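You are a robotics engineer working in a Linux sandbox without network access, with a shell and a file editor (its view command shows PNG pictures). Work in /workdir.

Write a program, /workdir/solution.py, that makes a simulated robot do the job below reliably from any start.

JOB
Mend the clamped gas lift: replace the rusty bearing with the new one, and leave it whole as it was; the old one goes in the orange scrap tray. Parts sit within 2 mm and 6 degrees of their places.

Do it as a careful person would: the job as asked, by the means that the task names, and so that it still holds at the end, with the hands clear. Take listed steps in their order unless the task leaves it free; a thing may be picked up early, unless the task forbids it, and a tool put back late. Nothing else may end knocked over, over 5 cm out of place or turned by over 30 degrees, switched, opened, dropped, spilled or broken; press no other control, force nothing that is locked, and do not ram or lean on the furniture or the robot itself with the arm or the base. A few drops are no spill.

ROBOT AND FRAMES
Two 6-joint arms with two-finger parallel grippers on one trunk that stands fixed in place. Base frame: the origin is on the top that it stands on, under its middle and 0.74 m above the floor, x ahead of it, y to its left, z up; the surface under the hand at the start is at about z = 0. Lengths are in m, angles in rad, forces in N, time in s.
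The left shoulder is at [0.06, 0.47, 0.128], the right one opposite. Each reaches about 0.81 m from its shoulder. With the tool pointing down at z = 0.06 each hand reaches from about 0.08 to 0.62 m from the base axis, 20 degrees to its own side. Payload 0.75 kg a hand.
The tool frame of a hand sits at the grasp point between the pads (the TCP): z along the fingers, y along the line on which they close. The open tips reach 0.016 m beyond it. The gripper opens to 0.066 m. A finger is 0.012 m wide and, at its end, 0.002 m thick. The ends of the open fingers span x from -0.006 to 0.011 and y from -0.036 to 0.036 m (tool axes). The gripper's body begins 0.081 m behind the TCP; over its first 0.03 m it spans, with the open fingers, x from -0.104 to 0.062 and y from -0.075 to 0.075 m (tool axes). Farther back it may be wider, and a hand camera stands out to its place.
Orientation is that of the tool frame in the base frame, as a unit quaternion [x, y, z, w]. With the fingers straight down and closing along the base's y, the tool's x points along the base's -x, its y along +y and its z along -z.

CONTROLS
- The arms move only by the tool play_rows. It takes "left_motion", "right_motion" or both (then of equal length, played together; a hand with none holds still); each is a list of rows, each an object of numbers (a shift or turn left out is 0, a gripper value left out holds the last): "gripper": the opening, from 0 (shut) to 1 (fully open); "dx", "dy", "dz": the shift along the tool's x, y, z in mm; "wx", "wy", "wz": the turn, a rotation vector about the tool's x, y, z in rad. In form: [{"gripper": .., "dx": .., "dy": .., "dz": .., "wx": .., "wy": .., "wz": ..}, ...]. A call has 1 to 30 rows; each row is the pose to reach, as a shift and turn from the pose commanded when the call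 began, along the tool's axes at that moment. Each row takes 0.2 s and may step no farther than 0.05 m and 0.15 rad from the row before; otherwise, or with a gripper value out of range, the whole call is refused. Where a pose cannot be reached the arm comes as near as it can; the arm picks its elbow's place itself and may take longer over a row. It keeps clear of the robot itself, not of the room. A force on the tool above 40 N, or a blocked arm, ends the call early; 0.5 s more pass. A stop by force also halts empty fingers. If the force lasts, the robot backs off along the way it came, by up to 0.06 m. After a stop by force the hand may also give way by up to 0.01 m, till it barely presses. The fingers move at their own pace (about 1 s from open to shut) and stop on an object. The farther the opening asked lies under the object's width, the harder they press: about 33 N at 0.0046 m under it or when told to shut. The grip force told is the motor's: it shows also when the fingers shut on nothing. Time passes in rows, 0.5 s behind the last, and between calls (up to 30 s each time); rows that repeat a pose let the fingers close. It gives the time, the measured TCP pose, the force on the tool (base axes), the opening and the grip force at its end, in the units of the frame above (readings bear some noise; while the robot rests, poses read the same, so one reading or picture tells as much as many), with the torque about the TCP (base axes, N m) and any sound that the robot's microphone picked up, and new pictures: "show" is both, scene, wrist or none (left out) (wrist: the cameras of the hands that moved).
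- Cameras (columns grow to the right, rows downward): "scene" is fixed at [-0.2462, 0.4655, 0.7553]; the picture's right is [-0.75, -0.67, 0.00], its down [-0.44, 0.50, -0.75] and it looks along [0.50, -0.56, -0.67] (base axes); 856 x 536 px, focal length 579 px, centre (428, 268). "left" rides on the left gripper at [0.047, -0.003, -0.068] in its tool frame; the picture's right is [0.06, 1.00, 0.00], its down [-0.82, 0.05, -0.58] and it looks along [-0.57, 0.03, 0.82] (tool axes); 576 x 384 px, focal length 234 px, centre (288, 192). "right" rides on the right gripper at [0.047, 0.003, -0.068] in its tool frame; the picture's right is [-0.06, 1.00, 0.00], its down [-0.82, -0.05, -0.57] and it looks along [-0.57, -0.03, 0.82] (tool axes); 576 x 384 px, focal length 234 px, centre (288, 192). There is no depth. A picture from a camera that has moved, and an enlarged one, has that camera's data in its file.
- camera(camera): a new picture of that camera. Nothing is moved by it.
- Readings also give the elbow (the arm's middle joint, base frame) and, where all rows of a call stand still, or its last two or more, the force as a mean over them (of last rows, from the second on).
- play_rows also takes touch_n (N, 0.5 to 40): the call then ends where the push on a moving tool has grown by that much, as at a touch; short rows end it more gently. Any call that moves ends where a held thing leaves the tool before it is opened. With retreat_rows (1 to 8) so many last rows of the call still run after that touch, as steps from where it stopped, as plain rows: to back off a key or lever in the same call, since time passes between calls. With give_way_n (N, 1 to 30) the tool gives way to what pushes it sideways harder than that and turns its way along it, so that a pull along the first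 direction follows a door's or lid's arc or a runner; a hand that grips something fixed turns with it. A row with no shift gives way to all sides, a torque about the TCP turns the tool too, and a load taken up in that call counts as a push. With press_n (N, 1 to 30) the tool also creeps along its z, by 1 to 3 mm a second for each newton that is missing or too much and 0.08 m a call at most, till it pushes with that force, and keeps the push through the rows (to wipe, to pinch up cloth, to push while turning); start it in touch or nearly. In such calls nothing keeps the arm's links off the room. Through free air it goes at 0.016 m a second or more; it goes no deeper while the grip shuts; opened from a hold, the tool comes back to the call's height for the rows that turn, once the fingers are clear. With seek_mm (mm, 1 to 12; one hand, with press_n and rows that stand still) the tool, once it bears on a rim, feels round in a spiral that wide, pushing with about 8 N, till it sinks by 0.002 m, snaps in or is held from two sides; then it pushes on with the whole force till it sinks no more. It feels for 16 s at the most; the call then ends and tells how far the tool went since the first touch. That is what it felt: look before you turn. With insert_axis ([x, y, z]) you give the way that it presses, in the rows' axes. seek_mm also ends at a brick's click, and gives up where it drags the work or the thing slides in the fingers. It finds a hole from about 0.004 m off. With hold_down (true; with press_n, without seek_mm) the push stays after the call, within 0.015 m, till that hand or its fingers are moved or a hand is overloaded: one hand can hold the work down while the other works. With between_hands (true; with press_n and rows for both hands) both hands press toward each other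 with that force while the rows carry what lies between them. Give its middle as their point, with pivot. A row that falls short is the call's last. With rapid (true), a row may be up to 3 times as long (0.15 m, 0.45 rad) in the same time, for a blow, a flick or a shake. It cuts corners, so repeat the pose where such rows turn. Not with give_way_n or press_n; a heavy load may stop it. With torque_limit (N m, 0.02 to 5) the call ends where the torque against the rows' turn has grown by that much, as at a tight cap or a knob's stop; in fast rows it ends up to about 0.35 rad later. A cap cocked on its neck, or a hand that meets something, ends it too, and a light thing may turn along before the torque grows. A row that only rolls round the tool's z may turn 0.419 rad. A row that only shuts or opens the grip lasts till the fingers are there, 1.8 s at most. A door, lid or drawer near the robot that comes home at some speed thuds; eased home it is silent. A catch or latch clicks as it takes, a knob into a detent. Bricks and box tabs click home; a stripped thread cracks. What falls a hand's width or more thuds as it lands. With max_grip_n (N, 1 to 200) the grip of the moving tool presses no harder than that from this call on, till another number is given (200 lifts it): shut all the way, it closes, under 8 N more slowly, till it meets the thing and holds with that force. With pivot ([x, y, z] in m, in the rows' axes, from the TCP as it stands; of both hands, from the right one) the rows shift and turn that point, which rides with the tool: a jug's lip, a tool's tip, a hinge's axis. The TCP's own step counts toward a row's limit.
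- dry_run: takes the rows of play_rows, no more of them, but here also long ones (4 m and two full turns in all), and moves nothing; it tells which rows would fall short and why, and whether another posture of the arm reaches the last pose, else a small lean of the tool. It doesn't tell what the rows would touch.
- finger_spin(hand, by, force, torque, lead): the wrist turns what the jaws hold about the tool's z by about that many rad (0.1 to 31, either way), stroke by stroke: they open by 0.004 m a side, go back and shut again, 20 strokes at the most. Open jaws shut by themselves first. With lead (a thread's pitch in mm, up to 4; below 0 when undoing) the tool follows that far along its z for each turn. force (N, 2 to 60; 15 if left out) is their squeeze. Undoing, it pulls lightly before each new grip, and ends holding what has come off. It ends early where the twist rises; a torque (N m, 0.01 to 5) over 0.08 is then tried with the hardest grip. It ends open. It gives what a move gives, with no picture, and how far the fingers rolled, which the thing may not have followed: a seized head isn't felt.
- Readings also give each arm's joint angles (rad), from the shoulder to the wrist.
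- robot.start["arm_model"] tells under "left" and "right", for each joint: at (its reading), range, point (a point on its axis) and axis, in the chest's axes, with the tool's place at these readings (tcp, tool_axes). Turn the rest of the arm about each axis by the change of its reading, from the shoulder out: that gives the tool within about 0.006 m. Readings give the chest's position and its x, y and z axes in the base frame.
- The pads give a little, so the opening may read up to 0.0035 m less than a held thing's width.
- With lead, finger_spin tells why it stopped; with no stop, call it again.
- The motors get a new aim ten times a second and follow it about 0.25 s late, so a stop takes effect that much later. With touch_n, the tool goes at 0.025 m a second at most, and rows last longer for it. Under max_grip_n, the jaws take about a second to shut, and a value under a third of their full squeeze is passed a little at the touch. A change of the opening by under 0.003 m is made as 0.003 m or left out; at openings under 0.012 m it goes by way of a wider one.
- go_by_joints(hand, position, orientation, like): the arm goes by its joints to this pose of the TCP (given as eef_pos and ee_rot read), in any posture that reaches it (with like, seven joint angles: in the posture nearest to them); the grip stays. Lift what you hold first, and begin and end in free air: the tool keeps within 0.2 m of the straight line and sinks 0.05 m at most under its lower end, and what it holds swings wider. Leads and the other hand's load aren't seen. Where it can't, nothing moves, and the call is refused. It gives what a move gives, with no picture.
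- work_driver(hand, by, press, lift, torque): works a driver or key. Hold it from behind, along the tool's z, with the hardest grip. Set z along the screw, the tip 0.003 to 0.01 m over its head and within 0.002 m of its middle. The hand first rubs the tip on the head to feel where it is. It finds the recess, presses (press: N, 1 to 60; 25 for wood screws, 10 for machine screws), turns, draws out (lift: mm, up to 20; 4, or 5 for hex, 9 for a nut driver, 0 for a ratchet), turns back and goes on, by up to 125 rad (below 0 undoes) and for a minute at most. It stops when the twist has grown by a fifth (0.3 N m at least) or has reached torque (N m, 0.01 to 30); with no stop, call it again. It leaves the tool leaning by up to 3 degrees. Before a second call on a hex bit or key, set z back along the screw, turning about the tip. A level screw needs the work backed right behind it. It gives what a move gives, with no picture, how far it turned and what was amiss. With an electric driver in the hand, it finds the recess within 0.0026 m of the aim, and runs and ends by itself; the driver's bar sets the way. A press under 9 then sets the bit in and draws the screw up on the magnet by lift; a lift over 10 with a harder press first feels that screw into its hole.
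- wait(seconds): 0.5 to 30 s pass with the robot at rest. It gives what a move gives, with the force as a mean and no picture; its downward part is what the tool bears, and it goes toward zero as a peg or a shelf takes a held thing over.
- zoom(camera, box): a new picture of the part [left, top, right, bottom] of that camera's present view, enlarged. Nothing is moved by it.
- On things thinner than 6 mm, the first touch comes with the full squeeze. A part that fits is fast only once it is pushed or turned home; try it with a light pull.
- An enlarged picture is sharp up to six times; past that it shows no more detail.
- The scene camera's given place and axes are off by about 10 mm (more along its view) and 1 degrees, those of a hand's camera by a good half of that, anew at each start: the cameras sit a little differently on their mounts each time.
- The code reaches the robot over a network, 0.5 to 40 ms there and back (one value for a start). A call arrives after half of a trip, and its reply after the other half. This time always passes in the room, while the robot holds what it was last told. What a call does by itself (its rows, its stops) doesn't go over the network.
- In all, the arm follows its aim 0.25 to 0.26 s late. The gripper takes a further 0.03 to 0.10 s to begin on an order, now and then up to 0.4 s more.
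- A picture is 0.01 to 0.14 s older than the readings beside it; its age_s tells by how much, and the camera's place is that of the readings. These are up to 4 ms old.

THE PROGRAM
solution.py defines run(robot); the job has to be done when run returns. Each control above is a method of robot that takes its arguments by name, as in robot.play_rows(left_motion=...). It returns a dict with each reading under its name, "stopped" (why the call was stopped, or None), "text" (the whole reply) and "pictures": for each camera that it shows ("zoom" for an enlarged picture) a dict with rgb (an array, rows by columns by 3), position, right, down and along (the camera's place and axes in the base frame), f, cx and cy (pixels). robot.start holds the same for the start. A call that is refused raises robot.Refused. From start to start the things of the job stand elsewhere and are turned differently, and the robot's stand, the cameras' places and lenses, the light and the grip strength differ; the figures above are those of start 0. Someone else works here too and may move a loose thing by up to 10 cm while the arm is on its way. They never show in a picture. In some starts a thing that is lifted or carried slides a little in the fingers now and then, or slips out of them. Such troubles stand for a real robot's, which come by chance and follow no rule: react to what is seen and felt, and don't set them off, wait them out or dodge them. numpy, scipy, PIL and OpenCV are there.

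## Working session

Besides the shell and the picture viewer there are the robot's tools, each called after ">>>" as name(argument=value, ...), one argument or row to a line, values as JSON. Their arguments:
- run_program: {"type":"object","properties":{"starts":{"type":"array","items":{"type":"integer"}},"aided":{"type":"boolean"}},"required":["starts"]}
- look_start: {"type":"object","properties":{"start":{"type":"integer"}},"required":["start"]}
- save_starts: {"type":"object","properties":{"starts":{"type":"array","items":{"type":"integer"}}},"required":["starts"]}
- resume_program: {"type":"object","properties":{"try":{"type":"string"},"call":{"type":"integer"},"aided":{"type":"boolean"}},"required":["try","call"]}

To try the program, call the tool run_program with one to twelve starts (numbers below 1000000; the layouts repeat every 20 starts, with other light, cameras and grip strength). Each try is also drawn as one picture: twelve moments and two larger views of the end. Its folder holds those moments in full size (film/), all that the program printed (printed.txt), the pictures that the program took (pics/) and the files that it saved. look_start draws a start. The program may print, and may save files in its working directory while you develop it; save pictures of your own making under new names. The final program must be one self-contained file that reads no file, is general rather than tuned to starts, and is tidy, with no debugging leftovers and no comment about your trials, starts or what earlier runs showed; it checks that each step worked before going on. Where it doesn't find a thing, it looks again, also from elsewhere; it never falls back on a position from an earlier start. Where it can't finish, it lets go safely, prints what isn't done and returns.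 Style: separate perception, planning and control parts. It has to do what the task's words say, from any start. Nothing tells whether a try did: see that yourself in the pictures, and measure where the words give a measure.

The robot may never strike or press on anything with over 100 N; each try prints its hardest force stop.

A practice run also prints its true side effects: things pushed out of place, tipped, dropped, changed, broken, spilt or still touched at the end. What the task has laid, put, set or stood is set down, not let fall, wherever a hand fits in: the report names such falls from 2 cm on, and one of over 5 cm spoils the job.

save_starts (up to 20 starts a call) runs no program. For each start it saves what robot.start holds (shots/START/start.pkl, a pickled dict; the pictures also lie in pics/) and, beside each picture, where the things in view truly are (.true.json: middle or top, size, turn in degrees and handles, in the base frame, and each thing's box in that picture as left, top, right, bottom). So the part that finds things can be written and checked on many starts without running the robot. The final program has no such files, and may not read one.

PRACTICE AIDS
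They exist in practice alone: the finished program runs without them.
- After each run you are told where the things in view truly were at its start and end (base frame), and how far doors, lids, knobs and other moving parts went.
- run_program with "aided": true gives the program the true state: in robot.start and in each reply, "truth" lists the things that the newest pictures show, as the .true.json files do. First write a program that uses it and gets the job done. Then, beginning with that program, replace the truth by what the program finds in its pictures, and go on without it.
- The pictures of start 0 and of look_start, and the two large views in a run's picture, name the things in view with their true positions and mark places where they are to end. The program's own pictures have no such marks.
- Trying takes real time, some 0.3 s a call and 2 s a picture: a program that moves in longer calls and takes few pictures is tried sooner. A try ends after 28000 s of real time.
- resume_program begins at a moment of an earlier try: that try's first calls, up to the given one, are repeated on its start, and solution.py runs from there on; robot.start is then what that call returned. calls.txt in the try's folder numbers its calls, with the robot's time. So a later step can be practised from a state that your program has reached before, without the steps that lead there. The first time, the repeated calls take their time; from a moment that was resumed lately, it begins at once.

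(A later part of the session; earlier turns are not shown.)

```bash
cd /workdir; grep -h "search ->\|search  ->" runs/036_start62/log.txt | sed 's/  */ /g' | cut -c1-90 | head -16; for s in 64 78; do n=$(grep -n "out of reach" runs/036_start$s/log.txt | head -1 | cut -d: -f1); sed -n "$((n-9)),$((n+14))p" runs/036_start$s/log.txt | grep -v " T " | sed 's/  */ /g' | cut -c1-260; echo; done; tail -22 runs/036_start64/calls.txt | cut -c1-200 | head -8
```

```text
 147.0 #110 search -> <[ 414.8 -514.4 6. ] tilt 0.0 sh 1.00>
 204.5 #149 search -> <[ 399.9 -436.8 17.1] tilt 90.0 sh 0.92>
 276.3 #192 search -> <[ 404.4 -434.8 5.6] tilt 0.0 sh 1.00>
 445.7 #307 search -> <[ 406.5 -442.2 5.9] tilt 0.0 sh 1.00>
 506.1 #348 search -> <[ 397.6 -437.4 20. ] tilt 90.0 sh 1.00>
 574.8 #388 search -> <[ 406.2 -435.2 6. ] tilt 0.0 sh 1.00>
 673.0 #453 search -> <[ 475.8 -524.3 17.1] tilt 0.0 sh 0.89>
 733.0 #499 search -> <[ 470. -517.6 25.4] tilt 90.0 sh 0.87>
 783.4 #517 search -> <[ 470.2 -517.8 22.7] tilt 90.0 sh 0.89>
 818.0 #533 search -> <[ 470.2 -517.7 24.7] tilt 90.0 sh 0.89>
 897.4 #577 search -> <[ 482.5 -516.8 17.5] tilt 0.0 sh 0.89>
 998.4 #645 search -> <[ 486.5 -432.5 4.7] tilt 0.0 sh 1.00>
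1059.4 #690 search -> <[ 439. -563.6 24. ] tilt 90.0 sh 0.83>
1138.7 #729 search -> <[ 482.5 -426.5 4.8] tilt 0.0 sh 1.00>
 664.5 #428 pic 82 at [ 483.7 -430.9 17.6]
 664.5 #428 find_part thrust washer [ 483.8 -429.5 2.1] 0.008 0.008 -> <[ 484.3 -428.6 0.9] tilt 0.0 sh 1.00>
 664.5 #428 hover -> <[ 484.3 -428.6 0.9] tilt 0.0 sh 1.00>
 675.3 #435 sink False [[1.8 0.6 1.3 F-0] [0.4 0.1 0.0 F1] [-0.6 -0.3 0.0 F0] [0.3 -0.2 1.5 F-2] [-0.4 -0.6 0.4 F-1] [-0.6 -0.2 -1.7 F3] [-0.9 0.1 -5.1 F10]] off [ 0.9 -0.1 13.7] at [ 484.3 -429.2 -1.9] F [-9.9, 0.1, 10.2]
 684.9 #443 settle 8 [[-0.9 0.1 2.5] [0.3 0.6 2.5 F-2] [0.7 0.6 1.5 F-4] [1.1 0.5 1.7 F-2] [1.3 -0.0 1.8 F-2] [1.1 -0.3 1.2 F-1] [1.2 -0.6 1.6 F-1] [0.8 -0.5 1.2 F-2] [0.5 -0.7 0.7 F-3]] bias [2.9 0.4 6.2]
 688.1 #445 grip 25.7 25.4 at [ 485.3 -428.3 -0.3]
 690.0 #446 pick_up -> 
 690.0 #446 LAY_ASIDE right
 696.0 #449 SET_DOWN right [ 480. -430. -1.5] az25/-48 az25/30
 699.9 #450 !! play_rows {'right hand out of reach, approached as far as the arm can': 'row 16 (row 16: joint 5 at its end (1 is at the shoulder); short by 0.005 m and 0.0 rad)'}
 700.6 #451 settle 0 [[-2.4 -2.0 -30.5]] bias [2.9 0.4 6.2]
 700.6 #451 PRINT SETUP thrust washer right hand out of reach, approached as far as the arm can
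 700.6 #451 GIVE_UP 
 700.6 #451 LAY_ASIDE right
 701.9 #453 !! play_rows {'right hand out of reach, approached as far as the arm can': 'row 1 (row 1: joint 5 at its end (1 is at the shoulder); short by 0.035 m and 0.017 rad)'}
 703.7 #454 sink False [[-2.3 0.1 -17.5 F-4]] off [ 2.3 -0.1 89. ] at [ 486.8 -431.2 69. ] F [6.5, 2.2, -3.8]
 705.7 #456 !! play_rows {'right hand out of reach, approached as far as the arm can': 'row 1 (row 1: joint 5 at its end (1 is at the shoulder); short by 0.011 m and 0.017 rad)'}
 705.7 #456 REMOVE rusty bearing
 705.7 #456 FETCH right rusty bearing
 705.7 #456 TAKE_OFF right rusty bearing
 706.8 #457 !! play_rows {'right hand out of reach, approached as far as the arm can': 'row 1 (row 1: joint 5 at its end (1 is at the shoulder); short by 0.04 m and 0.017 rad)'}
 706.8 #457 PRINT Trying to x: it found no way there; nothing moved
 706.8 #457 RECOVER rusty bearing
 709.2 #459 LOOK_ON_ROD right rusty bearing

 926.6 #596 pic 102 at [ 493.6 -439.9 18.7]
 926.6 #596 find_part rusty bearing [ 493.5 -437.6 3.6] 0.008 0.008 -> <[ 493.1 -436.4 3.8] tilt 0.0 sh 0.92>
 926.6 #596 hover -> <[ 493.1 -436.4 3.8] tilt 0.0 sh 0.92>
 934.2 #601 sink True [[1.0 1.7 2.6 F-0] [-0.4 -1.2 1.6 F0] [-2.2 -0.5 0.2 F0] [-0.6 -0.8 0.8 F-0] [1.9 0.0 1.8 F-1]] off [-1.9 -0. -1.8] at [ 490.3 -436.8 0. ] F [-1.6, 0.1, -1.4]
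 937.8 #604 settle 3 [[1.9 0.0 -0.2] [-1.0 0.3 -0.6 F2] [0.9 0.7 0.7 F0] [0.4 0.5 0.4 F-0]] bias [-1.5 0.1 -2.3]
 939.5 #605 grip 23.7 33.5 at [ 492.8 -437.5 -0. ]
 941.5 #606 pick_up -> 
 941.5 #606 LAY_ASIDE right
 947.6 #609 SET_DOWN right [ 490. -440. -3.3] az24/-48 az24/30
 951.4 #610 !! play_rows {'right hand out of reach, approached as far as the arm can': 'row 16 (row 16: joint 5 at its end (1 is at the shoulder); short by 0.007 m and 0.017 rad)'}
 952.2 #611 settle 0 [[0.7 -1.7 -23.6]] bias [-1.5 0.1 -2.3]
 952.2 #611 PRINT SETUP rusty bearing right hand out of reach, approached as far as the arm can
 952.2 #611 GIVE_UP 
 952.2 #611 LAY_ASIDE right
 953.2 #613 !! play_rows {'right hand out of reach, approached as far as the arm can': 'row 1 (row 1: joint 5 at its end (1 is at the shoulder); short by 0.013 m and 0.0 rad)'}
 968.4 #622 sink False [[1.1 0.3 3.4 F-2] [-0.9 -0.2 0.9 F-2] [0.3 0.3 2.4 F-2] [-0.5 -0.0 -1.7 F0] [-0.5 -0.7 -2.9 F-1] [-1.8 -0.3 -2.6 F-0] [-1.4 0.1 -2.9 F2] [-1.1 0.1 -7.7 F5]] off [ 1.1 -0.1 38.6] at [ 491.5 -440.6 18.6] F [-7.3, -1.2, 5.0]
 972.4 #625 !! play_rows {'right hand out of reach, approached as far as the arm can': 'row 3 (row 3: joint 5 at its end (1 is at the shoulder); short by 0.021 m and 0.0 rad)'}
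 973.2 #626 LOOK_OVER right outer tube [ 10.1 -165. 115.9]
 974.6 #627 !! play_rows {'right hand out of reach, approached as far as the arm can': 'row 1 (row 1: joint 5 at its end (1 is at the shoulder); short by 0.014 m and 0.0 rad)'}
 975.4 #628 Traceback (most recent call last):
 File "solution.py", line 1655, in run
 try: _run(Spy(robot))
 ~~~~^^^^^^^^^^^^
 File "solution.py", line 1677, in _run

456 705.7 s play_rows
457 706.8 s play_rows
458 708.1 s play_rows
459 709.2 s play_rows
460 710.6 s play_rows
461 711.3 s go_by_joints
462 712.2 s play_rows
463 713.0 s go_by_joints
```

```bash
cd /workdir; ls; wc -l src/*; cat mk.sh; cat src/10_base.py
```

```text
__pycache__
dev
m.png
m2.png
m_031_start13.png
m_031_start7.png
mk.sh
mont.py
old
pics
runs
shots
solution.py
src
start0
  122 src/10_base.py
  431 src/20_see.py
  281 src/30_plan.py
  222 src/40_arm.py
  221 src/45_scout.py
  286 src/50_job.py
 1563 total
#!/bin/bash
cd /workdir
if [ "$1" = final ]; then cat src/[1-5]*.py > solution.py; else cat src/[1-5]*.py dev/dbg.py ${1:+dev/$1.py} > solution.py; fi
python3 -m py_compile solution.py; python3 -m pyflakes solution.py 2>/dev/null
"""Mends a clamped gas lift: takes it apart, swaps the rusty bearing for the new one and builds it up again.

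The file has six parts: the things of the job, perception, planning, control, scouting, and the job's steps.
Both hands work leaning forward, so that their cameras look straight down past the pads.
"""
from collections import namedtuple
from contextlib import suppress
from itertools import islice, product

import cv2
import numpy as np
from scipy import ndimage
from scipy.spatial.transform import Rotation

MM = 1e-3
UP = np.array([0.0, 0.0, 1.0])


def turn(vector):
    """The rotation matrix of a rotation vector."""
    return cv2.Rodrigues(np.asarray(vector, float))[0]


def turn_of(matrix):
    """The rotation vector of a rotation matrix."""
    return Rotation.from_matrix(matrix).as_rotvec()


def unit(vectors):
    return vectors / np.linalg.norm(vectors, axis=-1, keepdims=True)


def wrap(angle):
    return (angle + np.pi) % (2 * np.pi) - np.pi


def at_height(point, z):
    return np.array([point[0], point[1], z])


def heading(azimuth):
    return np.array([np.cos(azimuth), np.sin(azimuth), 0.0])


def apart(a, b):
    """The level distance between points."""
    return np.linalg.norm((np.asarray(a) - b)[..., :2], axis=-1)


class Mishap(Exception):
    """A step went wrong, and may be tried again."""


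class Failure(Exception):
    """The job can't go on."""


# ---------------------------------------------------------------------------------------------------------
# The things of the job
# ---------------------------------------------------------------------------------------------------------

class Part:
    """A round part of the lift; its measures are given in mm.

    rims: the outer edges of its top as seen from above, each as radius and depth under the top.
    height, mouth: how far its top lies over its foot, and over where the rod enters it.
    seat: how far its top lies over the rod's tip in the whole lift.
    hold: how far under its top the pads take it.
    flare: how much its radius grows from its rims to its middle.
    sag: how far its weight pulls a hand down.
    doubt: how far off its height may seem in a picture.
    squeeze: the hardest grip that leaves it round, in N.
    underside: the paint round its open end, if it has a right way up."""

    def __init__(self, name, paint, rims, height, mouth, seat, hold, flare=0.0, sag=0, doubt=4.5, squeeze=200,
                 underside=None):
        self.name, self.paint, self.squeeze, self.underside = name, paint, squeeze, underside
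        self.rims = np.array(rims) * MM
        self.radius = self.rims[:, 0].max() + flare * MM
        self.height, self.mouth, self.seat, self.hold = np.array([height, mouth, seat, hold]) * MM
        self.sag, self.doubt = sag * MM, doubt * MM
        self.opening = 2 * self.radius + max(9 * MM, 0.6 * self.radius)
        self.hang = max(self.height - self.hold, 0)


CAP = Part("retaining cap", "red", [(8, 0), (9.5, 1.5)], 16, 16, 8, 11, doubt=2, underside="red")
BRASS = Part("brass washer", "brass", [(11.7, 0), (12, 0.3)], 4, 4, -9, 4)
TUBE = Part("outer tube", "black or sheen", [(23.5, 0.8)], 121, 3, -13, 48, flare=1.5, sag=3, doubt=2,
            underside="white")
RING = Part("cushion ring", "orange", [(12.3, 0), (12.6, 0.3)], 8, 8, -16, 5, squeeze=5)
STEEL = Part("thrust washer", "steel", [(14.2, 0), (14.5, 0.3)], 3, 3, -24, 4.5)
RUSTY = Part("rusty bearing", "rust", [(13, 0)], 6, 5, -28, 4)
NEW = Part("new bearing", "green", [(13, 0)], 6, 5, -28, 4)

COVERS = (CAP, BRASS, TUBE, RING, STEEL)  # what has to come off the rod before the bearing, from the top

ROD_HEIGHT = 0.207
PLATE_SIZE, PLATE_HEIGHT = (0.12, 0.08), 8 * MM
CLAMP_SIZE, CLAMP_HEIGHT = (0.066, 0.05), 43 * MM
BOARD_SIZE, BOARD_HEIGHT = (0.17, 0.09), 6 * MM
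PEGS = np.array([(x, y, 0) for x in (-0.05, 0, 0.05) for y in (-0.025, 0.025)])
TRAY_SIZE, TRAY_HEIGHT, TRAY_FLOOR = (0.13, 0.10), 28 * MM, 4 * MM
LEAFLET_HEIGHT = 0.27
TRUNK = (0, 0, 0.055, 1)  # x, y, radius and top

TABLE_COLOUR = np.array([0.59, 0.65, 0.72])
PAINTS = {  # the ranges of hue, saturation and value, in a light that gives the table its colour
    "red": ((-15, 10), (0.5, 1), (0.2, 9)),
    "orange": ((11, 33), (0.62, 1), (0.25, 9)),
    "rust": ((10, 28), (0.4, 0.8), (0.1, 0.85)),
    "brass": ((33, 56), (0.58, 1), (0.1, 9)),
    "wood": ((24, 50), (0.28, 0.66), (0.25, 9)),
    "green": ((85, 170), (0.18, 1), (0.15, 9)),
    "steel": ((-60, 300), (0, 0.3), (0.1, 9)),
    "black": ((-60, 300), (0, 1), (0, 0.33)),
    "sheen": ((0, 50), (0.04, 0.3), (0, 0.65)),
    "white": ((-30, 90), (0, 0.25), (0.55, 9)),
    "paper": ((-30, 90), (0, 0.25), (0.55, 1.9)),
    "table": ((185, 235), (0.07, 0.45), (0.42, 9)),
}
```

```bash
cd /workdir; cat src/30_plan.py
```

```text
# ---------------------------------------------------------------------------------------------------------
# Planning
# ---------------------------------------------------------------------------------------------------------

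PITCH = np.radians(30)        # of the fingers from the upright
FLAT_PITCH = np.radians(40)   # reaches farther, and keeps the camera off what stands ahead
BACK_PITCH = np.radians(-35)  # with which a toppled part is set down; the tube needs more
TUBE_PITCH = np.radians(-50)
LEAST_SWING = np.radians(20)  # between hand and arm, seen from above: the wrist's roll ends short of none
CRUISE = 0.25                 # the height at which hands and loads pass over the lift
TUCK = 0.3                    # the distance from the shoulder at which a hand swings round it
NEAREST_BERTH = 0.28          # from the shoulder
REACH = 0.65                  # from the shoulder
FULL_OPENING = 66 * MM
LIMB_RADIUS = 0.04


def ahead(axes):
    """The level direction in which the fingers lean."""
    return unit(np.cross(UP, axes[:, 1]))


def pitch_of(axes):
    return np.arctan2(axes[:, 2] @ ahead(axes), -axes[2, 2])


def tool_axes(azimuth, pitch=PITCH):
    """Fingers pointing down and leaning toward azimuth, the camera on top."""
    z = np.sin(pitch) * heading(azimuth) - np.cos(pitch) * UP
    x = np.cos(pitch) * heading(azimuth) + np.sin(pitch) * UP
    return np.column_stack([x, np.cross(z, x), z])


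class Chain:
    """The kinematics of one arm, from the model that the robot tells."""

    def __init__(self, side, model, chest):
        self.side = side
        self.used = [i for i, axis in enumerate(model["axis"]) if np.linalg.norm(axis) > 0.5]
        self.at = np.array(model["at"])[self.used]
        self.limits = np.array(model["range"])[self.used]
        self.points = np.array(model["point"])[self.used] + chest
        self.directions = unit(np.array(model["axis"])[self.used])
        self.tcp = np.array(model["tcp"]) + chest
        self.axes = Rotation.from_matrix(np.array(model["tool_axes"]).T).as_matrix()
        self.shoulder = self.points[0]
        self.inward = -np.sign(self.shoulder[1])

    def forward(self, angles):
        """The TCP, the tool's axes, the Jacobian and the joints' places."""
        rotation, shift, points, directions = np.eye(3), np.zeros(3), [], []
        for point, direction, angle in zip(self.points, self.directions, angles - self.at):
            points.append(rotation @ point + shift)
            directions.append(rotation @ direction)
            step = turn(direction * angle)
            shift = shift + rotation @ (point - step @ point)
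            rotation = rotation @ step
        tcp = rotation @ self.tcp + shift
        points, directions = np.array(points), np.array(directions)
        return tcp, rotation @ self.axes, np.vstack([np.cross(directions, tcp - points).T, directions.T]), points

    def inverse(self, tcp, axes, seed):
        """The joint angles near seed for a pose, and by how much they miss it."""
        angles, weights = np.array(seed, float), np.array([1, 1, 1, 0.2, 0.2, 0.2])
        for _ in range(60):
            now, now_axes, jacobian, _ = self.forward(angles)
            miss = weights * np.concatenate([tcp - now, turn_of(axes @ now_axes.T)])
            if np.linalg.norm(miss) < 2e-6:
                break
            jacobian = jacobian * weights[:, None]
            step = np.linalg.solve(jacobian.T @ jacobian + 1e-5 * np.eye(6), jacobian.T @ miss)
            angles = np.clip(angles + step * min(1, 0.3 / np.abs(step).max()), *self.limits.T)
        return angles, float(np.linalg.norm(miss))

    def azimuth(self, point):
        return float(np.arctan2(point[1] - self.shoulder[1], point[0] - self.shoulder[0]))

    def swing(self, point, axes):
        """The angle from the arm to the hand, seen from above."""
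        return wrap(self.azimuth(self.shoulder + ahead(axes)) - self.azimuth(point))

    def stance(self, point, pitch=PITCH):
        """The usual axes of the tool at a point."""
        return tool_axes(self.azimuth(point) + self.inward * LEAST_SWING, pitch)

    def rod_stance(self, tip):
        return self.stance(tip, FLAT_PITCH if self.side == "left" else PITCH)

    def polar(self, point, axes):
        return np.array([apart(point, self.shoulder), self.azimuth(point), point[2], self.swing(point, axes),
                         pitch_of(axes)])

    def pose(self, distance, azimuth, z, swing, pitch=PITCH):
        return at_height(self.shoulder + distance * heading(azimuth), z), tool_axes(azimuth + swing, pitch)

    def tucked(self, azimuth, z=CRUISE):
        """A pose with the arm drawn in, turned by azimuth from straight ahead toward the other arm."""
        return self.pose(TUCK, self.inward * azimuth, z, self.inward * LEAST_SWING)

    def posture(self, tcp, axes):
        """The joint angles for a pose with the elbow up and the wrist bent down, and by how much they miss it."""
        swing = self.inward * self.swing(tcp, axes)
        seed = [self.inward * self.azimuth(tcp), 0.2, 1.2, 0.2 * np.sign(swing), 1.1, wrap(np.pi - swing)]
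        return self.inverse(tcp, axes, seed)

    def reaches(self, point, axes):
        """Whether a pose lies well within the joints' ranges and away from the stretched wrist."""
        angles, miss = self.posture(point - axes @ FINGER_CORNER, axes)
        return miss < 1e-4 and np.abs(self.limits.T - angles).min() > 0.04 and angles[4] > 0.2

    def slack(self, angles):
        """How far each joint sags behind its command, and how far friction holds it back."""
        joints = self.forward(angles)[3]
        shoulder = 0.0015 + 0.084 * apart(joints[4], joints[0]) ** 2
        return (np.array([0, -shoulder, -0.008, 0.0023 * np.sign(angles[3]), -0.0015, 0]),
                np.array([0.0022, 0.0035 + 0.52 * shoulder, 0.0088, 0.0035, 0.0045, 0.002]))

    def route(self, start, goal):
        """Poses from one polar pose to another: up first, and round the shoulder with the arm drawn in."""
        corners = [start, np.array([*start[:2], goal[2], *start[3:]])]
        if abs(goal[1] - start[1]) > 0.5:
            corners += [np.array([TUCK, end[1], goal[2], end[3], PITCH]) for end in (start, goal)]
        corners.append(goal)
        poses = []
        for a, b in zip(corners, corners[1:]):
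            change = b - a
            length = np.linalg.norm(change[:3] * [1, max(a[0], b[0]), 1])
            count = int(max(length / 0.03, abs(change[1] + change[3]) / 0.12, abs(change[4]) / 0.06)) + 1
            poses += [self.pose(*(a + change * k / count)) for k in range(1, count + 1)]
        return poses


class Lean:
    """How far a tool truly leans from its reading in any posture, as follows from the postures that were measured.

    The lean is taken to come from an offset in each joint and in the tool's mount, and a little from elsewhere."""

    def __init__(self, chain):
        self.chain, self.measured, self.weights = chain, [], []

    def sources(self, angles):
        _, axes, jacobian, _ = self.chain.forward(angles)
        return angles, np.hstack([jacobian[3:5], 0.5 * axes[:2]])

    @staticmethod
    def likeness(a, b):
        return a[1] @ b[1].T + 0.1 * np.exp(-2 * np.sum((a[0] - b[0]) ** 2)) * np.eye(2)

    def learn(self, angles, skew):
        self.measured = [(sources, lean) for sources, lean in self.measured
                         if np.linalg.norm(sources[0] - angles) > 0.3]
        self.measured.append((self.sources(angles), turn_of(skew)[:2]))
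        sources, leans = zip(*self.measured)
        gram = np.block([[self.likeness(a, b) for b in sources] for a in sources])
        self.weights = np.linalg.solve(gram + 0.002 * np.eye(len(gram)), np.concatenate(leans)).reshape(-1, 2)

    def skew(self, angles):
        """The rotation from the tool's axes as read to its true ones."""
        here, lean = self.sources(angles), np.zeros(3)
        for (sources, _), weight in zip(self.measured, self.weights):
            lean[:2] += self.likeness(here, sources) @ weight
        return turn(lean)


def hand_points(opening):
    """Points on the fingers, and on the gripper's body and the camera, in the tool frame."""
    fingers = [FINGER_CORNER + [x, side * (opening / 2 + y), -back]
               for back in np.array([0, 6, 12, 20, 32, 50]) * MM for side in (-1, 1)
               for x in np.linspace(-0.165 * back, FINGER_TIP_WIDTH + 0.3 * back, 3)
               for y in (0, 2 * MM + 0.3 * back)]
    rail = [(x * (0.033 - 0.2 * abs(y)), y, -0.075) for x in (-1, 0, 1) for y in np.linspace(-0.075, 0.075, 9)]
    housing = [(x, y, -0.095) for x in np.linspace(-0.104, -0.04, 5) for y in np.linspace(-0.03, 0.03, 5)]
    camera = [(x, y, -0.06) for x in (0.04, 0.065) for y in (-0.012, 0.012)]
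    return np.array(fingers), np.array(rail + housing + camera)


def clearance(points, obstacles):
    """The least gap between some points and some obstacles, which are upright cylinders: x, y, radius and top."""
    beside = apart(points[:, None], obstacles[:, :3]) - obstacles[:, 2]
    return np.maximum(beside, points[:, 2:] - obstacles[:, 3]).min(initial=1)


def room(chain, point, axes, opening, obstacles):
    """The room round the fingers, and round the rest of the hand and the forearm: none at 0, enough from 1."""
    fingers, body = (point + (points - FINGER_CORNER) @ axes.T for points in hand_points(opening))
    wrist = point - np.linspace(0.13, 0.22, 5)[:, None] * axes[:, 2]
    forearm = wrist[-1] + np.linspace(0, 0.14, 7)[:, None] * (0.35 * UP - heading(chain.azimuth(wrist[-1])))
    limb = clearance(np.vstack([wrist, forearm]), obstacles) - LIMB_RADIUS
    return clearance(fingers, obstacles) / (5 * MM), min(clearance(body, obstacles), limb) / (20 * MM)


def rank_stances(chain, point, opening, obstacles, shunned, normal):
    """The axes with which a hand can work at a point, each after its cost, the best first.

    The best ones are unlike the shunned ones, and close along the level line of a face with the given normal."""
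    stances = []
    for swing, side, pitch in product(np.arange(LEAST_SWING, 2.1, np.radians(5)), (1, -1), (PITCH, FLAT_PITCH)):
        axes = tool_axes(chain.azimuth(point) + side * chain.inward * swing, pitch)
        fingers, body = room(chain, point, axes, opening, obstacles)
        if body > -0.25 and chain.reaches(point, axes) and chain.reaches(at_height(point, CRUISE), axes):
            crowding = max(1 - fingers, 0) + 2 * max(1 - body, 0) + 6 * max(0.3 - body, 0)
            awkwardness = 0.15 * swing + 0.1 * (side < 0) + 0.8 * (pitch != PITCH)
            tried = sum(axes[:, 1] @ other[:, 1] > np.cos(0.25) for other in shunned)
            stances.append((crowding + awkwardness + 0.5 * tried + 2 * abs(normal @ axes[:, 1]), axes))
    return sorted(stances, key=lambda stance: stance[0])


class Bench:
    """What is known of the table and of the things on it."""

    def __init__(self):
        self.tips, self.levels = {}, {}  # the rod's tip and the table's height, as each side's hand measures them
        self.stack = {part: part.seat for part in COVERS + (RUSTY,)}  # what is on the rod, and how far over its tip
        self.loose = {}  # the tops of the parts that are off the rod
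        self.plate = self.board = self.tray = self.table = None
        self.leaflet = np.zeros((0, 3))

    def seated(self, part):
        return self.stack.get(part) == part.seat

    def note_on_rod(self, side, part, top):
        """Notes how high a part is on the rod: in its seat, unless its top is clearly seen elsewhere."""
        height = top[2] - self.tips[side][2]
        self.stack[part] = part.seat if abs(height - part.seat) < part.doubt else height
        self.loose.pop(part, None)

    def obstacles(self, side, but=None):
        """What stands on the table, as upright cylinders: x, y, radius and top."""
        tip, level = self.tips.get(side, self.tips["left"]), self.levels.get(side, 0)
        rows = [TRUNK, (*tip[:2], 0.026 if TUBE in self.stack else 0.015, level + ROD_HEIGHT + CAP.seat)]
        rows += [(*peg[:2], radius * MM, self.board.place[2] + top * MM) for radius, top in ((7, 12), (3, 20))
                 for peg in self.board.place + PEGS @ self.board.axes.T]
        rows += [(*top[:2], part.radius, top[2]) for part, top in self.loose.items() if part is not but]
        rows += [(*point[:2], 0.01, point[2]) for point in self.leaflet]
        boxes = [(tip, self.plate.axes, PLATE_SIZE, PLATE_HEIGHT), (tip, self.plate.axes, CLAMP_SIZE, CLAMP_HEIGHT)]
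        if self.tray:
            boxes.append((self.tray.place, self.tray.axes, TRAY_SIZE, TRAY_HEIGHT))
        for middle, axes, size, height in boxes:
            edge = Outline.rectangle(size, 0).placed(middle, axes).points[::2]
            rows += [(*point[:2], 2 * MM, level + height) for point in edge]
        return np.array(rows)

    def berths(self, part, chains, pitch):
        """Spots of bare table where a part can wait with room for the hands of some arms, the best first.

        The tall tube waits out of the way beside the trunk, all else in the open before a shoulder."""
        (grid, bare), obstacles = self.table, self.obstacles(chains[0].side, part)
        wish, caution = chains[0].shoulder + [0.38, 0, 0], 1.3 if len(chains) == 1 else 0.6
        if part is TUBE and pitch == PITCH:
            wish = chains[0].tucked(1.75)[0]
        free = ndimage.distance_transform_edt(np.pad(bare, 1))[1:-1, 1:-1] * apart(grid[0, 0], grid[0, 1])
        spots = grid[::2, ::2][free[::2, ::2] > (part.radius if pitch == PITCH else part.height) + 0.014 * caution]
        for chain in chains:
            spots = spots[(apart(spots, chain.shoulder) > NEAREST_BERTH) & (apart(spots, chain.shoulder) < REACH)]
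        gaps = (apart(spots[:, None], obstacles[:, :3]) - obstacles[:, 2]).min(1)
        spots = spots[gaps > part.radius + 0.023 * caution]
        for spot in spots[np.argsort(apart(spots, wish))]:
            near = obstacles[apart(obstacles[:, :3], spot) < 0.3]
            poses = [(chain, at_height(spot, z), chain.stance(spot, each)) for chain in chains
                     for z, each in {(part.hang, PITCH), (part.hang, pitch), (CRUISE, PITCH)}]
            if (all(min(room(*pose, part.opening, near)) > caution for pose in poses)
                    and all(chain.reaches(point, axes) for chain, point, axes in poses)):
                yield at_height(spot, self.levels[chains[0].side])

    def lookout(self, chain, place):
        """The pose at the cruising height that comes nearest over a place with room for the hand."""
        azimuth = chain.inward * np.clip(chain.inward * chain.azimuth(place), -0.8, 1.7)
        for distance in np.linspace(np.clip(apart(place, chain.shoulder), NEAREST_BERTH, REACH), NEAREST_BERTH, 10):
            pose = chain.pose(distance, azimuth, CRUISE, chain.inward * LEAST_SWING)
            if chain.reaches(*pose) and min(room(chain, *pose, FULL_OPENING, self.obstacles(chain.side))) > 1:
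                break
        return pose

    def haunts(self, chain, part):
        """The places round which an arm looks for a loose part, from where it was last outward."""
        last = self.loose.get(part, self.tips[chain.side])
        places = [chain.pose(distance, chain.inward * azimuth, 0, 0)[0] for distance, azimuth in
                  ((TUCK, -0.5), (0.5, 0), (TUCK, 0.3), (TUCK, 1), (0.5, 0.7), (0.5, 1.3), (TUCK, 1.7))]
        return [last] + sorted(places, key=lambda place: apart(place, last))
```

```bash
cd /workdir; cat src/40_arm.py
```

```text
# ---------------------------------------------------------------------------------------------------------
# Control
# ---------------------------------------------------------------------------------------------------------

TOUCH_FORCE = 13  # what the joints' friction alone doesn't show
PRESS_FORCE = 28  # drives the cap home


class Arm:
    """One arm. Its poses are those of the point between the lowest corners of the two pads."""

    def __init__(self, robot, side):
        self.robot, self.side = robot, side
        self.chain = Chain(side, robot.start["arm_model"][side], np.array(robot.start["chest position"]))
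        self.lean = Lean(self.chain)
        self.bias = np.zeros(3)
        self.load, self.hang, self.width = None, 0.0, 0.0  # the held part, its reach under the pads and its width
        self.partner, self.parked = None, True
        self.gains, self.heard = None, ""
        self.take(robot.start)
        self.commanded = self.tcp, self.read_axes
        view = View(robot.start["pictures"][side])
        self.told_mount = self.read_axes.T @ (view.position - self.tcp), self.read_axes.T @ view.axes
        self.mount = self.told_mount

    def take(self, reply):
        self.tcp = np.array(reply[self.side + "_eef_pos"])
        self.read_axes = Rotation.from_quat(reply[self.side + "_ee_rot"]).as_matrix()
        self.angles = np.array(reply[self.side + "_joint angles"])[self.chain.used]
        self.opening = reply[self.side + "_grip_width"]
        self.push = reply[self.side + "_ft_force"][2]
        self.heard += reply.get("heard") or ""

    @property
    def axes(self):
        return self.lean.skew(self.angles) @ self.read_axes

    @property
    def point(self):
        return self.tcp + self.axes @ FINGER_CORNER

    @property
    def eye(self):
        return self.tcp + self.axes @ self.mount[0]

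    def look(self, middle=None, half=None):
        """A view from the hand, of everything or of what lies within half of middle, with the camera's true pose."""
        if middle is None:
            view = View(self.robot.camera(camera=self.side)["pictures"][self.side], self.gains)
        else:
            reply = self.robot.zoom(camera=self.side, box=self.box(middle, half))
            view = View(reply["pictures"]["zoom"], self.gains)
        self.read_axes = view.axes @ self.told_mount[1].T
        self.tcp = view.position - self.read_axes @ self.told_mount[0]
        view.position, view.axes = self.eye, self.axes @ self.mount[1]
        return view

    def box(self, middle, half):
        told = self.robot.start["pictures"][self.side]
        local = (self.axes.T @ (middle - self.tcp) - self.mount[0]) @ self.mount[1]
        size, depth = np.array(told["rgb"].shape[1::-1], float), max(local[2], 0.02)
        reach = size / 2 * np.clip(2 * told["f"] * half / depth / size[1], 1 / 6, 1)
        pixel = np.clip(np.array([told["cx"], told["cy"]]) + told["f"] * local[:2] / depth, reach, size - reach)
        return np.concatenate([pixel - reach, pixel + reach]).tolist()

    def calibrate(self):
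        """Measures the camera's colour cast on the table, and its place on the hand against the fingers."""
        self.gains = self.look().balance()
        view = self.look(self.point, 0.042)
        fingers = find_fingers(view, self.tcp, self.axes, self.opening)
        if fingers.share > 0.6:
            self.mount = fingers.axes.T @ (view.position - fingers.place), fingers.axes.T @ view.axes
        return fingers.share > 0.6

    def level(self, up, point):
        """Learns that what seems to be the direction up is upright; gives where a point seen just now then is."""
        change = turn(np.cross(up, UP))
        self.lean.learn(self.angles, change @ self.lean.skew(self.angles))
        return self.tcp + change @ (point - self.tcp)

    def rows(self, poses):
        tcp, axes = self.commanded
        return [dict(zip(("dx", "dy", "dz", "wx", "wy", "wz"),
                         np.concatenate([axes.T @ (p - tcp) / MM, turn_of(axes.T @ a)]).tolist())) for p, a in poses]

    def play(self, poses, opening=None, **options):
        """Sends poses of the TCP as rows."""
        rows = self.rows(poses)
        if opening is not None:
            rows = [dict(row, gripper=float(np.clip(opening / FULL_OPENING, 0, 1))) for row in rows]
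        reply = self.robot.play_rows(**{self.side + "_motion": rows}, **options)
        self.take(reply)
        self.commanded = poses[-1]
        trouble = reply["stopped"] or next((name for name in reply if "out of reach" in name), None)
        if self.load and self.opening < self.width - 7 * MM or "left the tool" in (trouble or ""):
            self.load, trouble = None, "it has slipped out of the fingers"
        if trouble:
            self.commanded = self.tcp, self.read_axes
            self.swing_to(self.point, self.axes)
            raise Mishap(trouble)

    def command(self, point, axes, angles, friction=0.0, lead=1.0):
        """The pose to ask for, so that the soft joints come to a pose; and their angles there."""
        tcp, read_axes = point - axes @ FINGER_CORNER, self.lean.skew(angles).T @ axes
        goal, _ = self.chain.inverse(tcp, read_axes, angles)
        sag, drag = self.chain.slack(goal)
        extra = self.chain.forward(goal)[2] @ (sag + lead * drag * np.clip((goal - angles) * friction, -1, 1))
        weight = self.load.sag * UP if self.load else 0
        return (tcp + self.bias + weight + extra[:3], turn(extra[3:]) @ read_axes), goal

    def swing_to(self, point, axes):
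        """Goes to a pose by the joints, through free air."""
        (tcp, read_axes), angles = self.command(point, axes, self.chain.posture(point, axes)[0])
        like = np.zeros(7)
        like[self.chain.used] = angles
        try:
            self.take(self.robot.go_by_joints(hand=self.side, position=tcp.tolist(), like=like.tolist(),
                                              orientation=Rotation.from_matrix(read_axes).as_quat().tolist()))
        except self.robot.Refused as refusal:
            raise Mishap(str(refusal)) from refusal
        self.commanded = tcp, read_axes

    def follow(self, path, opening=None, lead=1.0):
        """Goes through poses, leading each joint by its friction while it moves."""
        angles, _ = self.chain.inverse(self.tcp, self.read_axes, self.angles)
        poses = [self.commanded]
        for point, axes in path:
            pose, angles = self.command(point, axes, angles, len(path) / 0.0012, lead)
            poses += self.steps(poses[-1], pose)
        poses += [poses[-1], self.command(*path[-1], angles)[0]]
        for first in range(1, len(poses), 30):
            self.play(poses[first:first + 30], opening)

    @staticmethod
    def steps(start, end, shift=0.045, angle=0.14):
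        """Poses that lead from one pose to another in steps no longer than shift and angle."""
        rotation = turn_of(end[1] @ start[1].T)
        count = int(max(np.linalg.norm(end[0] - start[0]) / shift, np.linalg.norm(rotation) / angle)) + 1
        return [(start[0] + (end[0] - start[0]) * k, turn(rotation * k) @ start[1])
                for k in np.arange(1, count + 1) / count]

    def move(self, point, axes, step=0.025, opening=None, lead=1.0):
        """Goes straight to a pose."""
        self.follow(self.steps((self.point, self.axes), (point, axes), step, 0.1), opening, lead)

    def settle(self, point, axes, level=0.8 * MM, height=MM, step=0.015, opening=None):
        """Goes to a pose and corrects until it is within level and height of it, more gently after an overshoot."""
        lead = 1.0
        for _ in range(8):
            before = point - self.point
            self.move(point, axes, step, opening, lead)
            miss = point - self.point
            if self.push > 1.5 * TOUCH_FORCE and miss[2] < 0:
                raise Mishap("something is in the way")
            if miss @ before < -0.5 * before @ before:
                lead *= 0.75
            else:
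                self.bias += np.clip(0.7 * miss - 0.35 * np.clip(miss, -1.5 * MM, 1.5 * MM), -3 * MM, 3 * MM)
                self.bias = np.clip(self.bias, -12 * MM, 12 * MM)
            if np.hypot(*miss[:2]) < level and abs(miss[2]) < height:
                break
        if np.linalg.norm(miss) > max(4 * MM, 2 * height):
            raise Mishap("the hand doesn't get to its place")

    def sink(self, point, axes, stride, lag=4.5 * MM, force=TOUCH_FORCE):
        """Goes down to a point, stride by stride; tells whether it got there, held up by less than lag and force."""
        for z in np.append(np.arange(self.point[2] - stride, point[2] + MM, -stride), point[2]):
            self.move(at_height(point, z), axes, step=max(stride / 5, 1.5 * MM))
            if self.point[2] - z > lag + (self.load.sag if self.load else 0) or self.push > force:
                return False
            self.bias += 0.4 * np.clip(at_height(point - self.point, 0), -MM, MM)
        return True

    def can_reach(self, point, axes):
        """Whether the robot lets the hand come down to a pose, with some room to spare toward the shoulder."""
        point = point - 0.015 * heading(self.chain.azimuth(point)) - 8 * MM * UP
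        poses = [self.command(p, axes, self.chain.posture(p, axes)[0])[0] for p in (point + 0.1 * UP, point)]
        text = self.robot.dry_run(**{self.side + "_motion": self.rows(poses)})["text"]
        return "fall short" not in text or (self.must_flip(point, axes) and "another posture" in text)

    def must_flip(self, point, axes):
        return self.chain.swing(point, axes) * self.chain.swing(self.point, self.axes) < 0

    def fly(self, point, axes, opening=None):
        """Goes to the cruising height over a point."""
        height = CRUISE + (max(self.hang - 0.02, 0) if self.load else 0)
        goal = self.chain.polar(at_height(point, height), axes)
        if self.must_flip(point, axes):
            start = self.chain.polar(self.point, self.axes)
            aloft = np.array([TUCK, start[1], height, np.sign(start[3]) * LEAST_SWING, PITCH])
            self.follow(self.chain.route(start, aloft))
            self.swing_to(*self.chain.pose(*aloft[:3], -aloft[3]))
        self.follow(self.chain.route(self.chain.polar(self.point, self.axes), goal), opening)

    def park(self):
        """Withdraws to the arm's own side."""
        if not self.parked:
            self.fly(*self.chain.tucked(0))
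            self.parked = True

    def travel(self, point, axes, opening=None):
        """Goes to the cruising height over a point, once the other arm is out of the way."""
        self.partner.park()
        self.parked = False
        self.fly(point, axes, opening)

    def best_stance(self, point, opening, obstacles, shunned=(), normal=UP):
        """The cost of the best way for the hand to work at a point, and its axes; these are None if there is none."""
        stances = rank_stances(self.chain, point, opening, obstacles, shunned, normal)
        return next(((cost, axes) for cost, axes in stances if self.can_reach(point, axes)), (np.inf, None))

    def grip(self, part):
        self.play([self.commanded] * 4, 0, max_grip_n=part.squeeze)
        self.load, self.hang, self.width = part, part.hang, self.opening

    def release(self, opening):
        """Stops pushing and opens the fingers where they are."""
        self.load = None
        self.play([self.commanded] * 2, opening)
        self.move(self.point, self.axes)
```

```bash
cd /workdir; cat src/45_scout.py
```

```text
# ---------------------------------------------------------------------------------------------------------
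# Scouting
# ---------------------------------------------------------------------------------------------------------

class Scout:
    """Takes the hands' cameras to where they can find things, and notes on the bench what they show."""

    def __init__(self, robot, bench):
        self.robot, self.bench = robot, bench

    # The fixed things

    def overviews(self, arm):
        """Wide views: from the scene camera, then from a hand on its way round its shoulder."""
        yield View(self.robot.start["pictures"]["scene"])
        yield View(self.robot.camera(camera="scene")["pictures"]["scene"])
        yield from self.look_round(arm, (0.7, 1.1, 0.3))

    @staticmethod
    def look_round(arm, azimuths):
        for azimuth in azimuths:
            arm.travel(*arm.chain.tucked(azimuth))
            yield arm.look()

    def spot(self, arm, find, name):
        for view in self.overviews(arm):
            sighting = find(view)
            if sighting:
                return sighting
        raise Mishap(f"the {name} can't be found")

    @staticmethod
    def wake(arm):
        """Turns a hand into its working posture at its own side, and calibrates its camera."""
        arm.partner.park()
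        point, axes = arm.chain.tucked(0, LEAFLET_HEIGHT + 0.07)
        arm.swing_to(point, axes)
        for z in (0.12, 0.18, 0.08):
            arm.move(at_height(point, z), axes, opening=FULL_OPENING)
            if arm.calibrate():
                return
        raise Mishap(f"the {arm.side} camera doesn't show the fingers")

    def level_on_board(self, arm, axes):
        """Levels a hand, just over the board, against the board's face."""
        bench = self.bench
        yaws = turn_of(bench.board.axes)[2] + np.radians(range(-8, 9, 2))
        for _ in range(3):
            arm.move(bench.board.place + 0.08 * UP, axes, opening=FULL_OPENING)
            board = find_rectangle(arm.look(), bench.board.place, BOARD_SIZE, 0.025, yaws)
            if board.share < 0.7:
                return False
            bench.board = board._replace(place=arm.level(board.axes[:, 2], board.place))
            bench.levels[arm.side] = bench.board.place[2] - BOARD_HEIGHT
            if tilt_of(board.axes) < np.radians(1):
                return True
        return False

    def measure_board(self, arm):
        bench = self.bench
        bench.board = self.spot(arm, find_board, "peg board")
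        for _ in range(3):
            arm.travel(bench.board.place, arm.chain.stance(bench.board.place))
            bench.board = find_board(arm.look(), bench.board.place, 0.2) or bench.board
            _, axes = arm.best_stance(bench.board.place + 0.08 * UP, FULL_OPENING, bench.obstacles(arm.side))
            if axes is not None:
                arm.travel(bench.board.place, axes)
                if self.level_on_board(arm, axes):
                    return
        raise Mishap("the peg board can't be measured")

    def level_on_lift(self, arm, tip):
        """Levels a hand, just over the whole lift, against the line from its plate to its cap."""
        tube = self.sight(arm, TUBE, tip + TUBE.seat * UP, 5 * MM, 20 * MM)
        cap = tube and self.sight(arm, CAP, tube.place + (CAP.seat - TUBE.seat) * UP, 3 * MM, 3 * MM)
        if not cap:
            return False
        foot = cap.place - (CAP.seat + ROD_HEIGHT - PLATE_HEIGHT) * UP
        plate = find_rectangle(arm.look(foot, 0.11), foot, PLATE_SIZE, 0.035, np.radians(range(0, 180, 3)))
        if plate.share < 0.4:
            return False
        up, self.bench.plate = unit(cap.place - plate.place), plate
        self.bench.tips[arm.side] = arm.level(up, cap.place) - CAP.seat * UP
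        return up[2] > np.cos(np.radians(1))

    def measure_lift(self, arm, tip):
        """Finds the rod's tip under the cap, near tip, and levels the hand there."""
        axes = arm.chain.rod_stance(tip)
        back = -0.05 * ahead(axes)
        arm.travel(tip + back, axes, FULL_OPENING)
        for _ in range(7):
            patch = find_patch(arm.look(tip, 0.07), CAP.paint, tip + CAP.seat * UP, 0.07, np.pi * CAP.radius ** 2)
            if patch:
                tip = at_height(patch.place, tip[2])
            if patch and apart(tip, arm.eye) < 6 * MM:
                if self.level_on_lift(arm, tip):
                    self.bench.levels.setdefault(arm.side, self.bench.tips[arm.side][2] - ROD_HEIGHT)
                    return
                tip = self.bench.tips.get(arm.side, tip)
            arm.move(at_height(tip + (arm.point - arm.eye if patch else 2 * back), CRUISE + 0.015), axes)
        raise Mishap(f"the {arm.side} hand can't measure the lift")

    def survey(self, left, right):
        """Calibrates both hands, and finds the lift, the board, the leaflet and the bare table."""
        bench = self.bench
        self.wake(left)
        self.measure_lift(left, self.spot(left, find_lift, "lift").place)
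        views = [left.look(), *self.look_round(left, (1.1, 0.5))]
        self.wake(right)
        self.measure_board(right)
        bench.loose[NEW] = bench.board.place + NEW.height * UP
        views += self.look_round(right, (-0.2, 0.4, 1.2))
        self.measure_lift(right, bench.tips["left"])
        bench.table, bench.leaflet = map_table(views + [right.look()])

    def approach_tray(self, arm):
        """Brings a hand over the middle of the tray; gives the middle of its floor and the hand's axes there."""
        bench, level = self.bench, self.bench.levels[arm.side]
        bench.tray = bench.tray or self.spot(arm, find_tray, "scrap tray")
        arm.travel(*bench.lookout(arm.chain, bench.tray.place - 0.1 * heading(arm.chain.azimuth(bench.tray.place))))
        bench.tray = find_tray(arm.look(), bench.tray.place, 0.25, 0.06) or self.spot(arm, find_tray, "scrap tray")
        _, axes = arm.best_stance(at_height(bench.tray.place, level + TRAY_FLOOR), RUSTY.opening,
                                  bench.obstacles(arm.side, RUSTY))
        if axes is None:
            raise Mishap("the hand doesn't fit into the tray")
        arm.travel(bench.tray.place, axes)
        for _ in range(3):
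            tray = self.look_into_tray(arm, axes)
            if tray is None or apart(tray.place, arm.point) > 0.04:
                break
            bench.tray = tray
            if apart(tray.place, arm.point) < 0.015:
                return at_height(tray.place, level + TRAY_FLOOR), axes
        raise Mishap("the tray isn't where it was")

    def look_into_tray(self, arm, axes):
        arm.move(at_height(self.bench.tray.place, self.bench.levels[arm.side] + 0.075), axes)
        return find_tray(arm.look(), self.bench.tray.place, 0.2, 0.06)

    # The parts

    @staticmethod
    def sight(arm, part, guess, search, depth, turns=UPRIGHT):
        """A part's top within search of guess and within depth of its height; or None."""
        size = max(part.radius, part.height / 2) if turns is LYING else part.radius
        return find_part(arm.look(guess, size + search + 3 * MM), part, guess, search, depth, turns)

    def hover(self, arm, part, top, axes, depth, turns=UPRIGHT):
        """Brings the open fingers just over a part's top, and sights it from there."""
        arm.settle(top + 0.015 * UP, axes, 2 * MM, 3 * MM, 0.025, part.opening)
        seen = self.sight(arm, part, top, 8 * MM, depth, turns)
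        if seen is None:
            raise Mishap("it isn't where it should be")
        return seen

    def hover_on_rod(self, arm, part):
        """Hovers over the topmost part on the rod, and notes its height; gives its top."""
        tip = self.bench.tips[arm.side]
        top = self.hover(arm, part, tip + self.bench.stack[part] * UP, arm.chain.rod_stance(tip), 6 * MM).place
        self.bench.note_on_rod(arm.side, part, top)
        return top

    def look_on_rod(self, arm, part):
        """Notes whether a part is the topmost on the rod, and how high."""
        tip = self.bench.tips[arm.side]
        axes = arm.chain.rod_stance(tip)
        arm.travel(tip, axes, part.opening)
        arm.move(tip + (part.mouth + 0.015) * UP, axes)
        seen = self.sight(arm, part, tip + (part.seat + part.mouth) / 2 * UP, 8 * MM,
                          (part.mouth - part.seat) / 2 + 2 * MM)
        self.bench.stack.pop(part, None)
        if seen:
            self.bench.note_on_rod(arm.side, part, seen.place)

    def check_grip(self, arm):
        """Where the held part's top is from the pads' corners, in the tool frame."""
        seen = self.sight(arm, arm.load, arm.point + arm.load.hold * UP, 9 * MM, 5 * MM)
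        if seen is None:
            raise Mishap("it doesn't sit squarely in the fingers")
        return arm.axes.T @ (seen.place - arm.point)

    def locate(self, arm, part, near, within):
        """A loose part within some distance of near, however it lies, as the hand sees it from where it is."""
        level = self.bench.levels[arm.side]
        near = at_height(near, level + part.height)
        view = arm.look(near, within + part.radius)
        seen = []
        for guess in spot_part(view, part, near, within):
            poses = [(guess, 5 * MM, 25 * MM, turns) for turns in ([UPRIGHT, UPTURNED] if part.underside else [LEANING])]
            poses.append((view.on_level(guess, level + 2 * part.radius), 0.6 * part.height + 4 * MM, 15 * MM, LYING))
            for top, search, depth, turns in poses:
                found = self.sight(arm, part, top, search, depth, turns)
                if found and found.place[2] > top[2] - 0.015:
                    if found.share > CLEAR_SHARE:
                        return found
                    seen.append(found)
        return clearest(seen)

    def look_over(self, arm, part, near):
        """Looks for a loose part from over a place; then again with shut fingers, which hide other spots."""
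        arm.travel(*self.bench.lookout(arm.chain, near), FULL_OPENING)
        near = near if apart(near, arm.point) < 0.15 else arm.point
        seen = self.locate(arm, part, near, 0.25)
        if seen and seen.share > FAIR_SHARE:
            return seen
        arm.play([arm.commanded] * 5, 0.015)
        return clearest([seen, self.locate(arm, part, near, 0.25)])

    def search(self, arm, part):
        """Finds a loose part: where it was last, else with both hands all over the table. Or None."""
        for finder in (arm, arm.partner):
            for near in self.bench.haunts(finder.chain, part):
                seen = self.look_over(finder, part, near)
                if seen and apart(seen.place, finder.point) > 0.06:
                    seen = self.look_over(finder, part, seen.place)
                if seen and seen.share > FAIR_SHARE:
                    self.bench.loose[part] = seen.place
                    return seen
        return None
```

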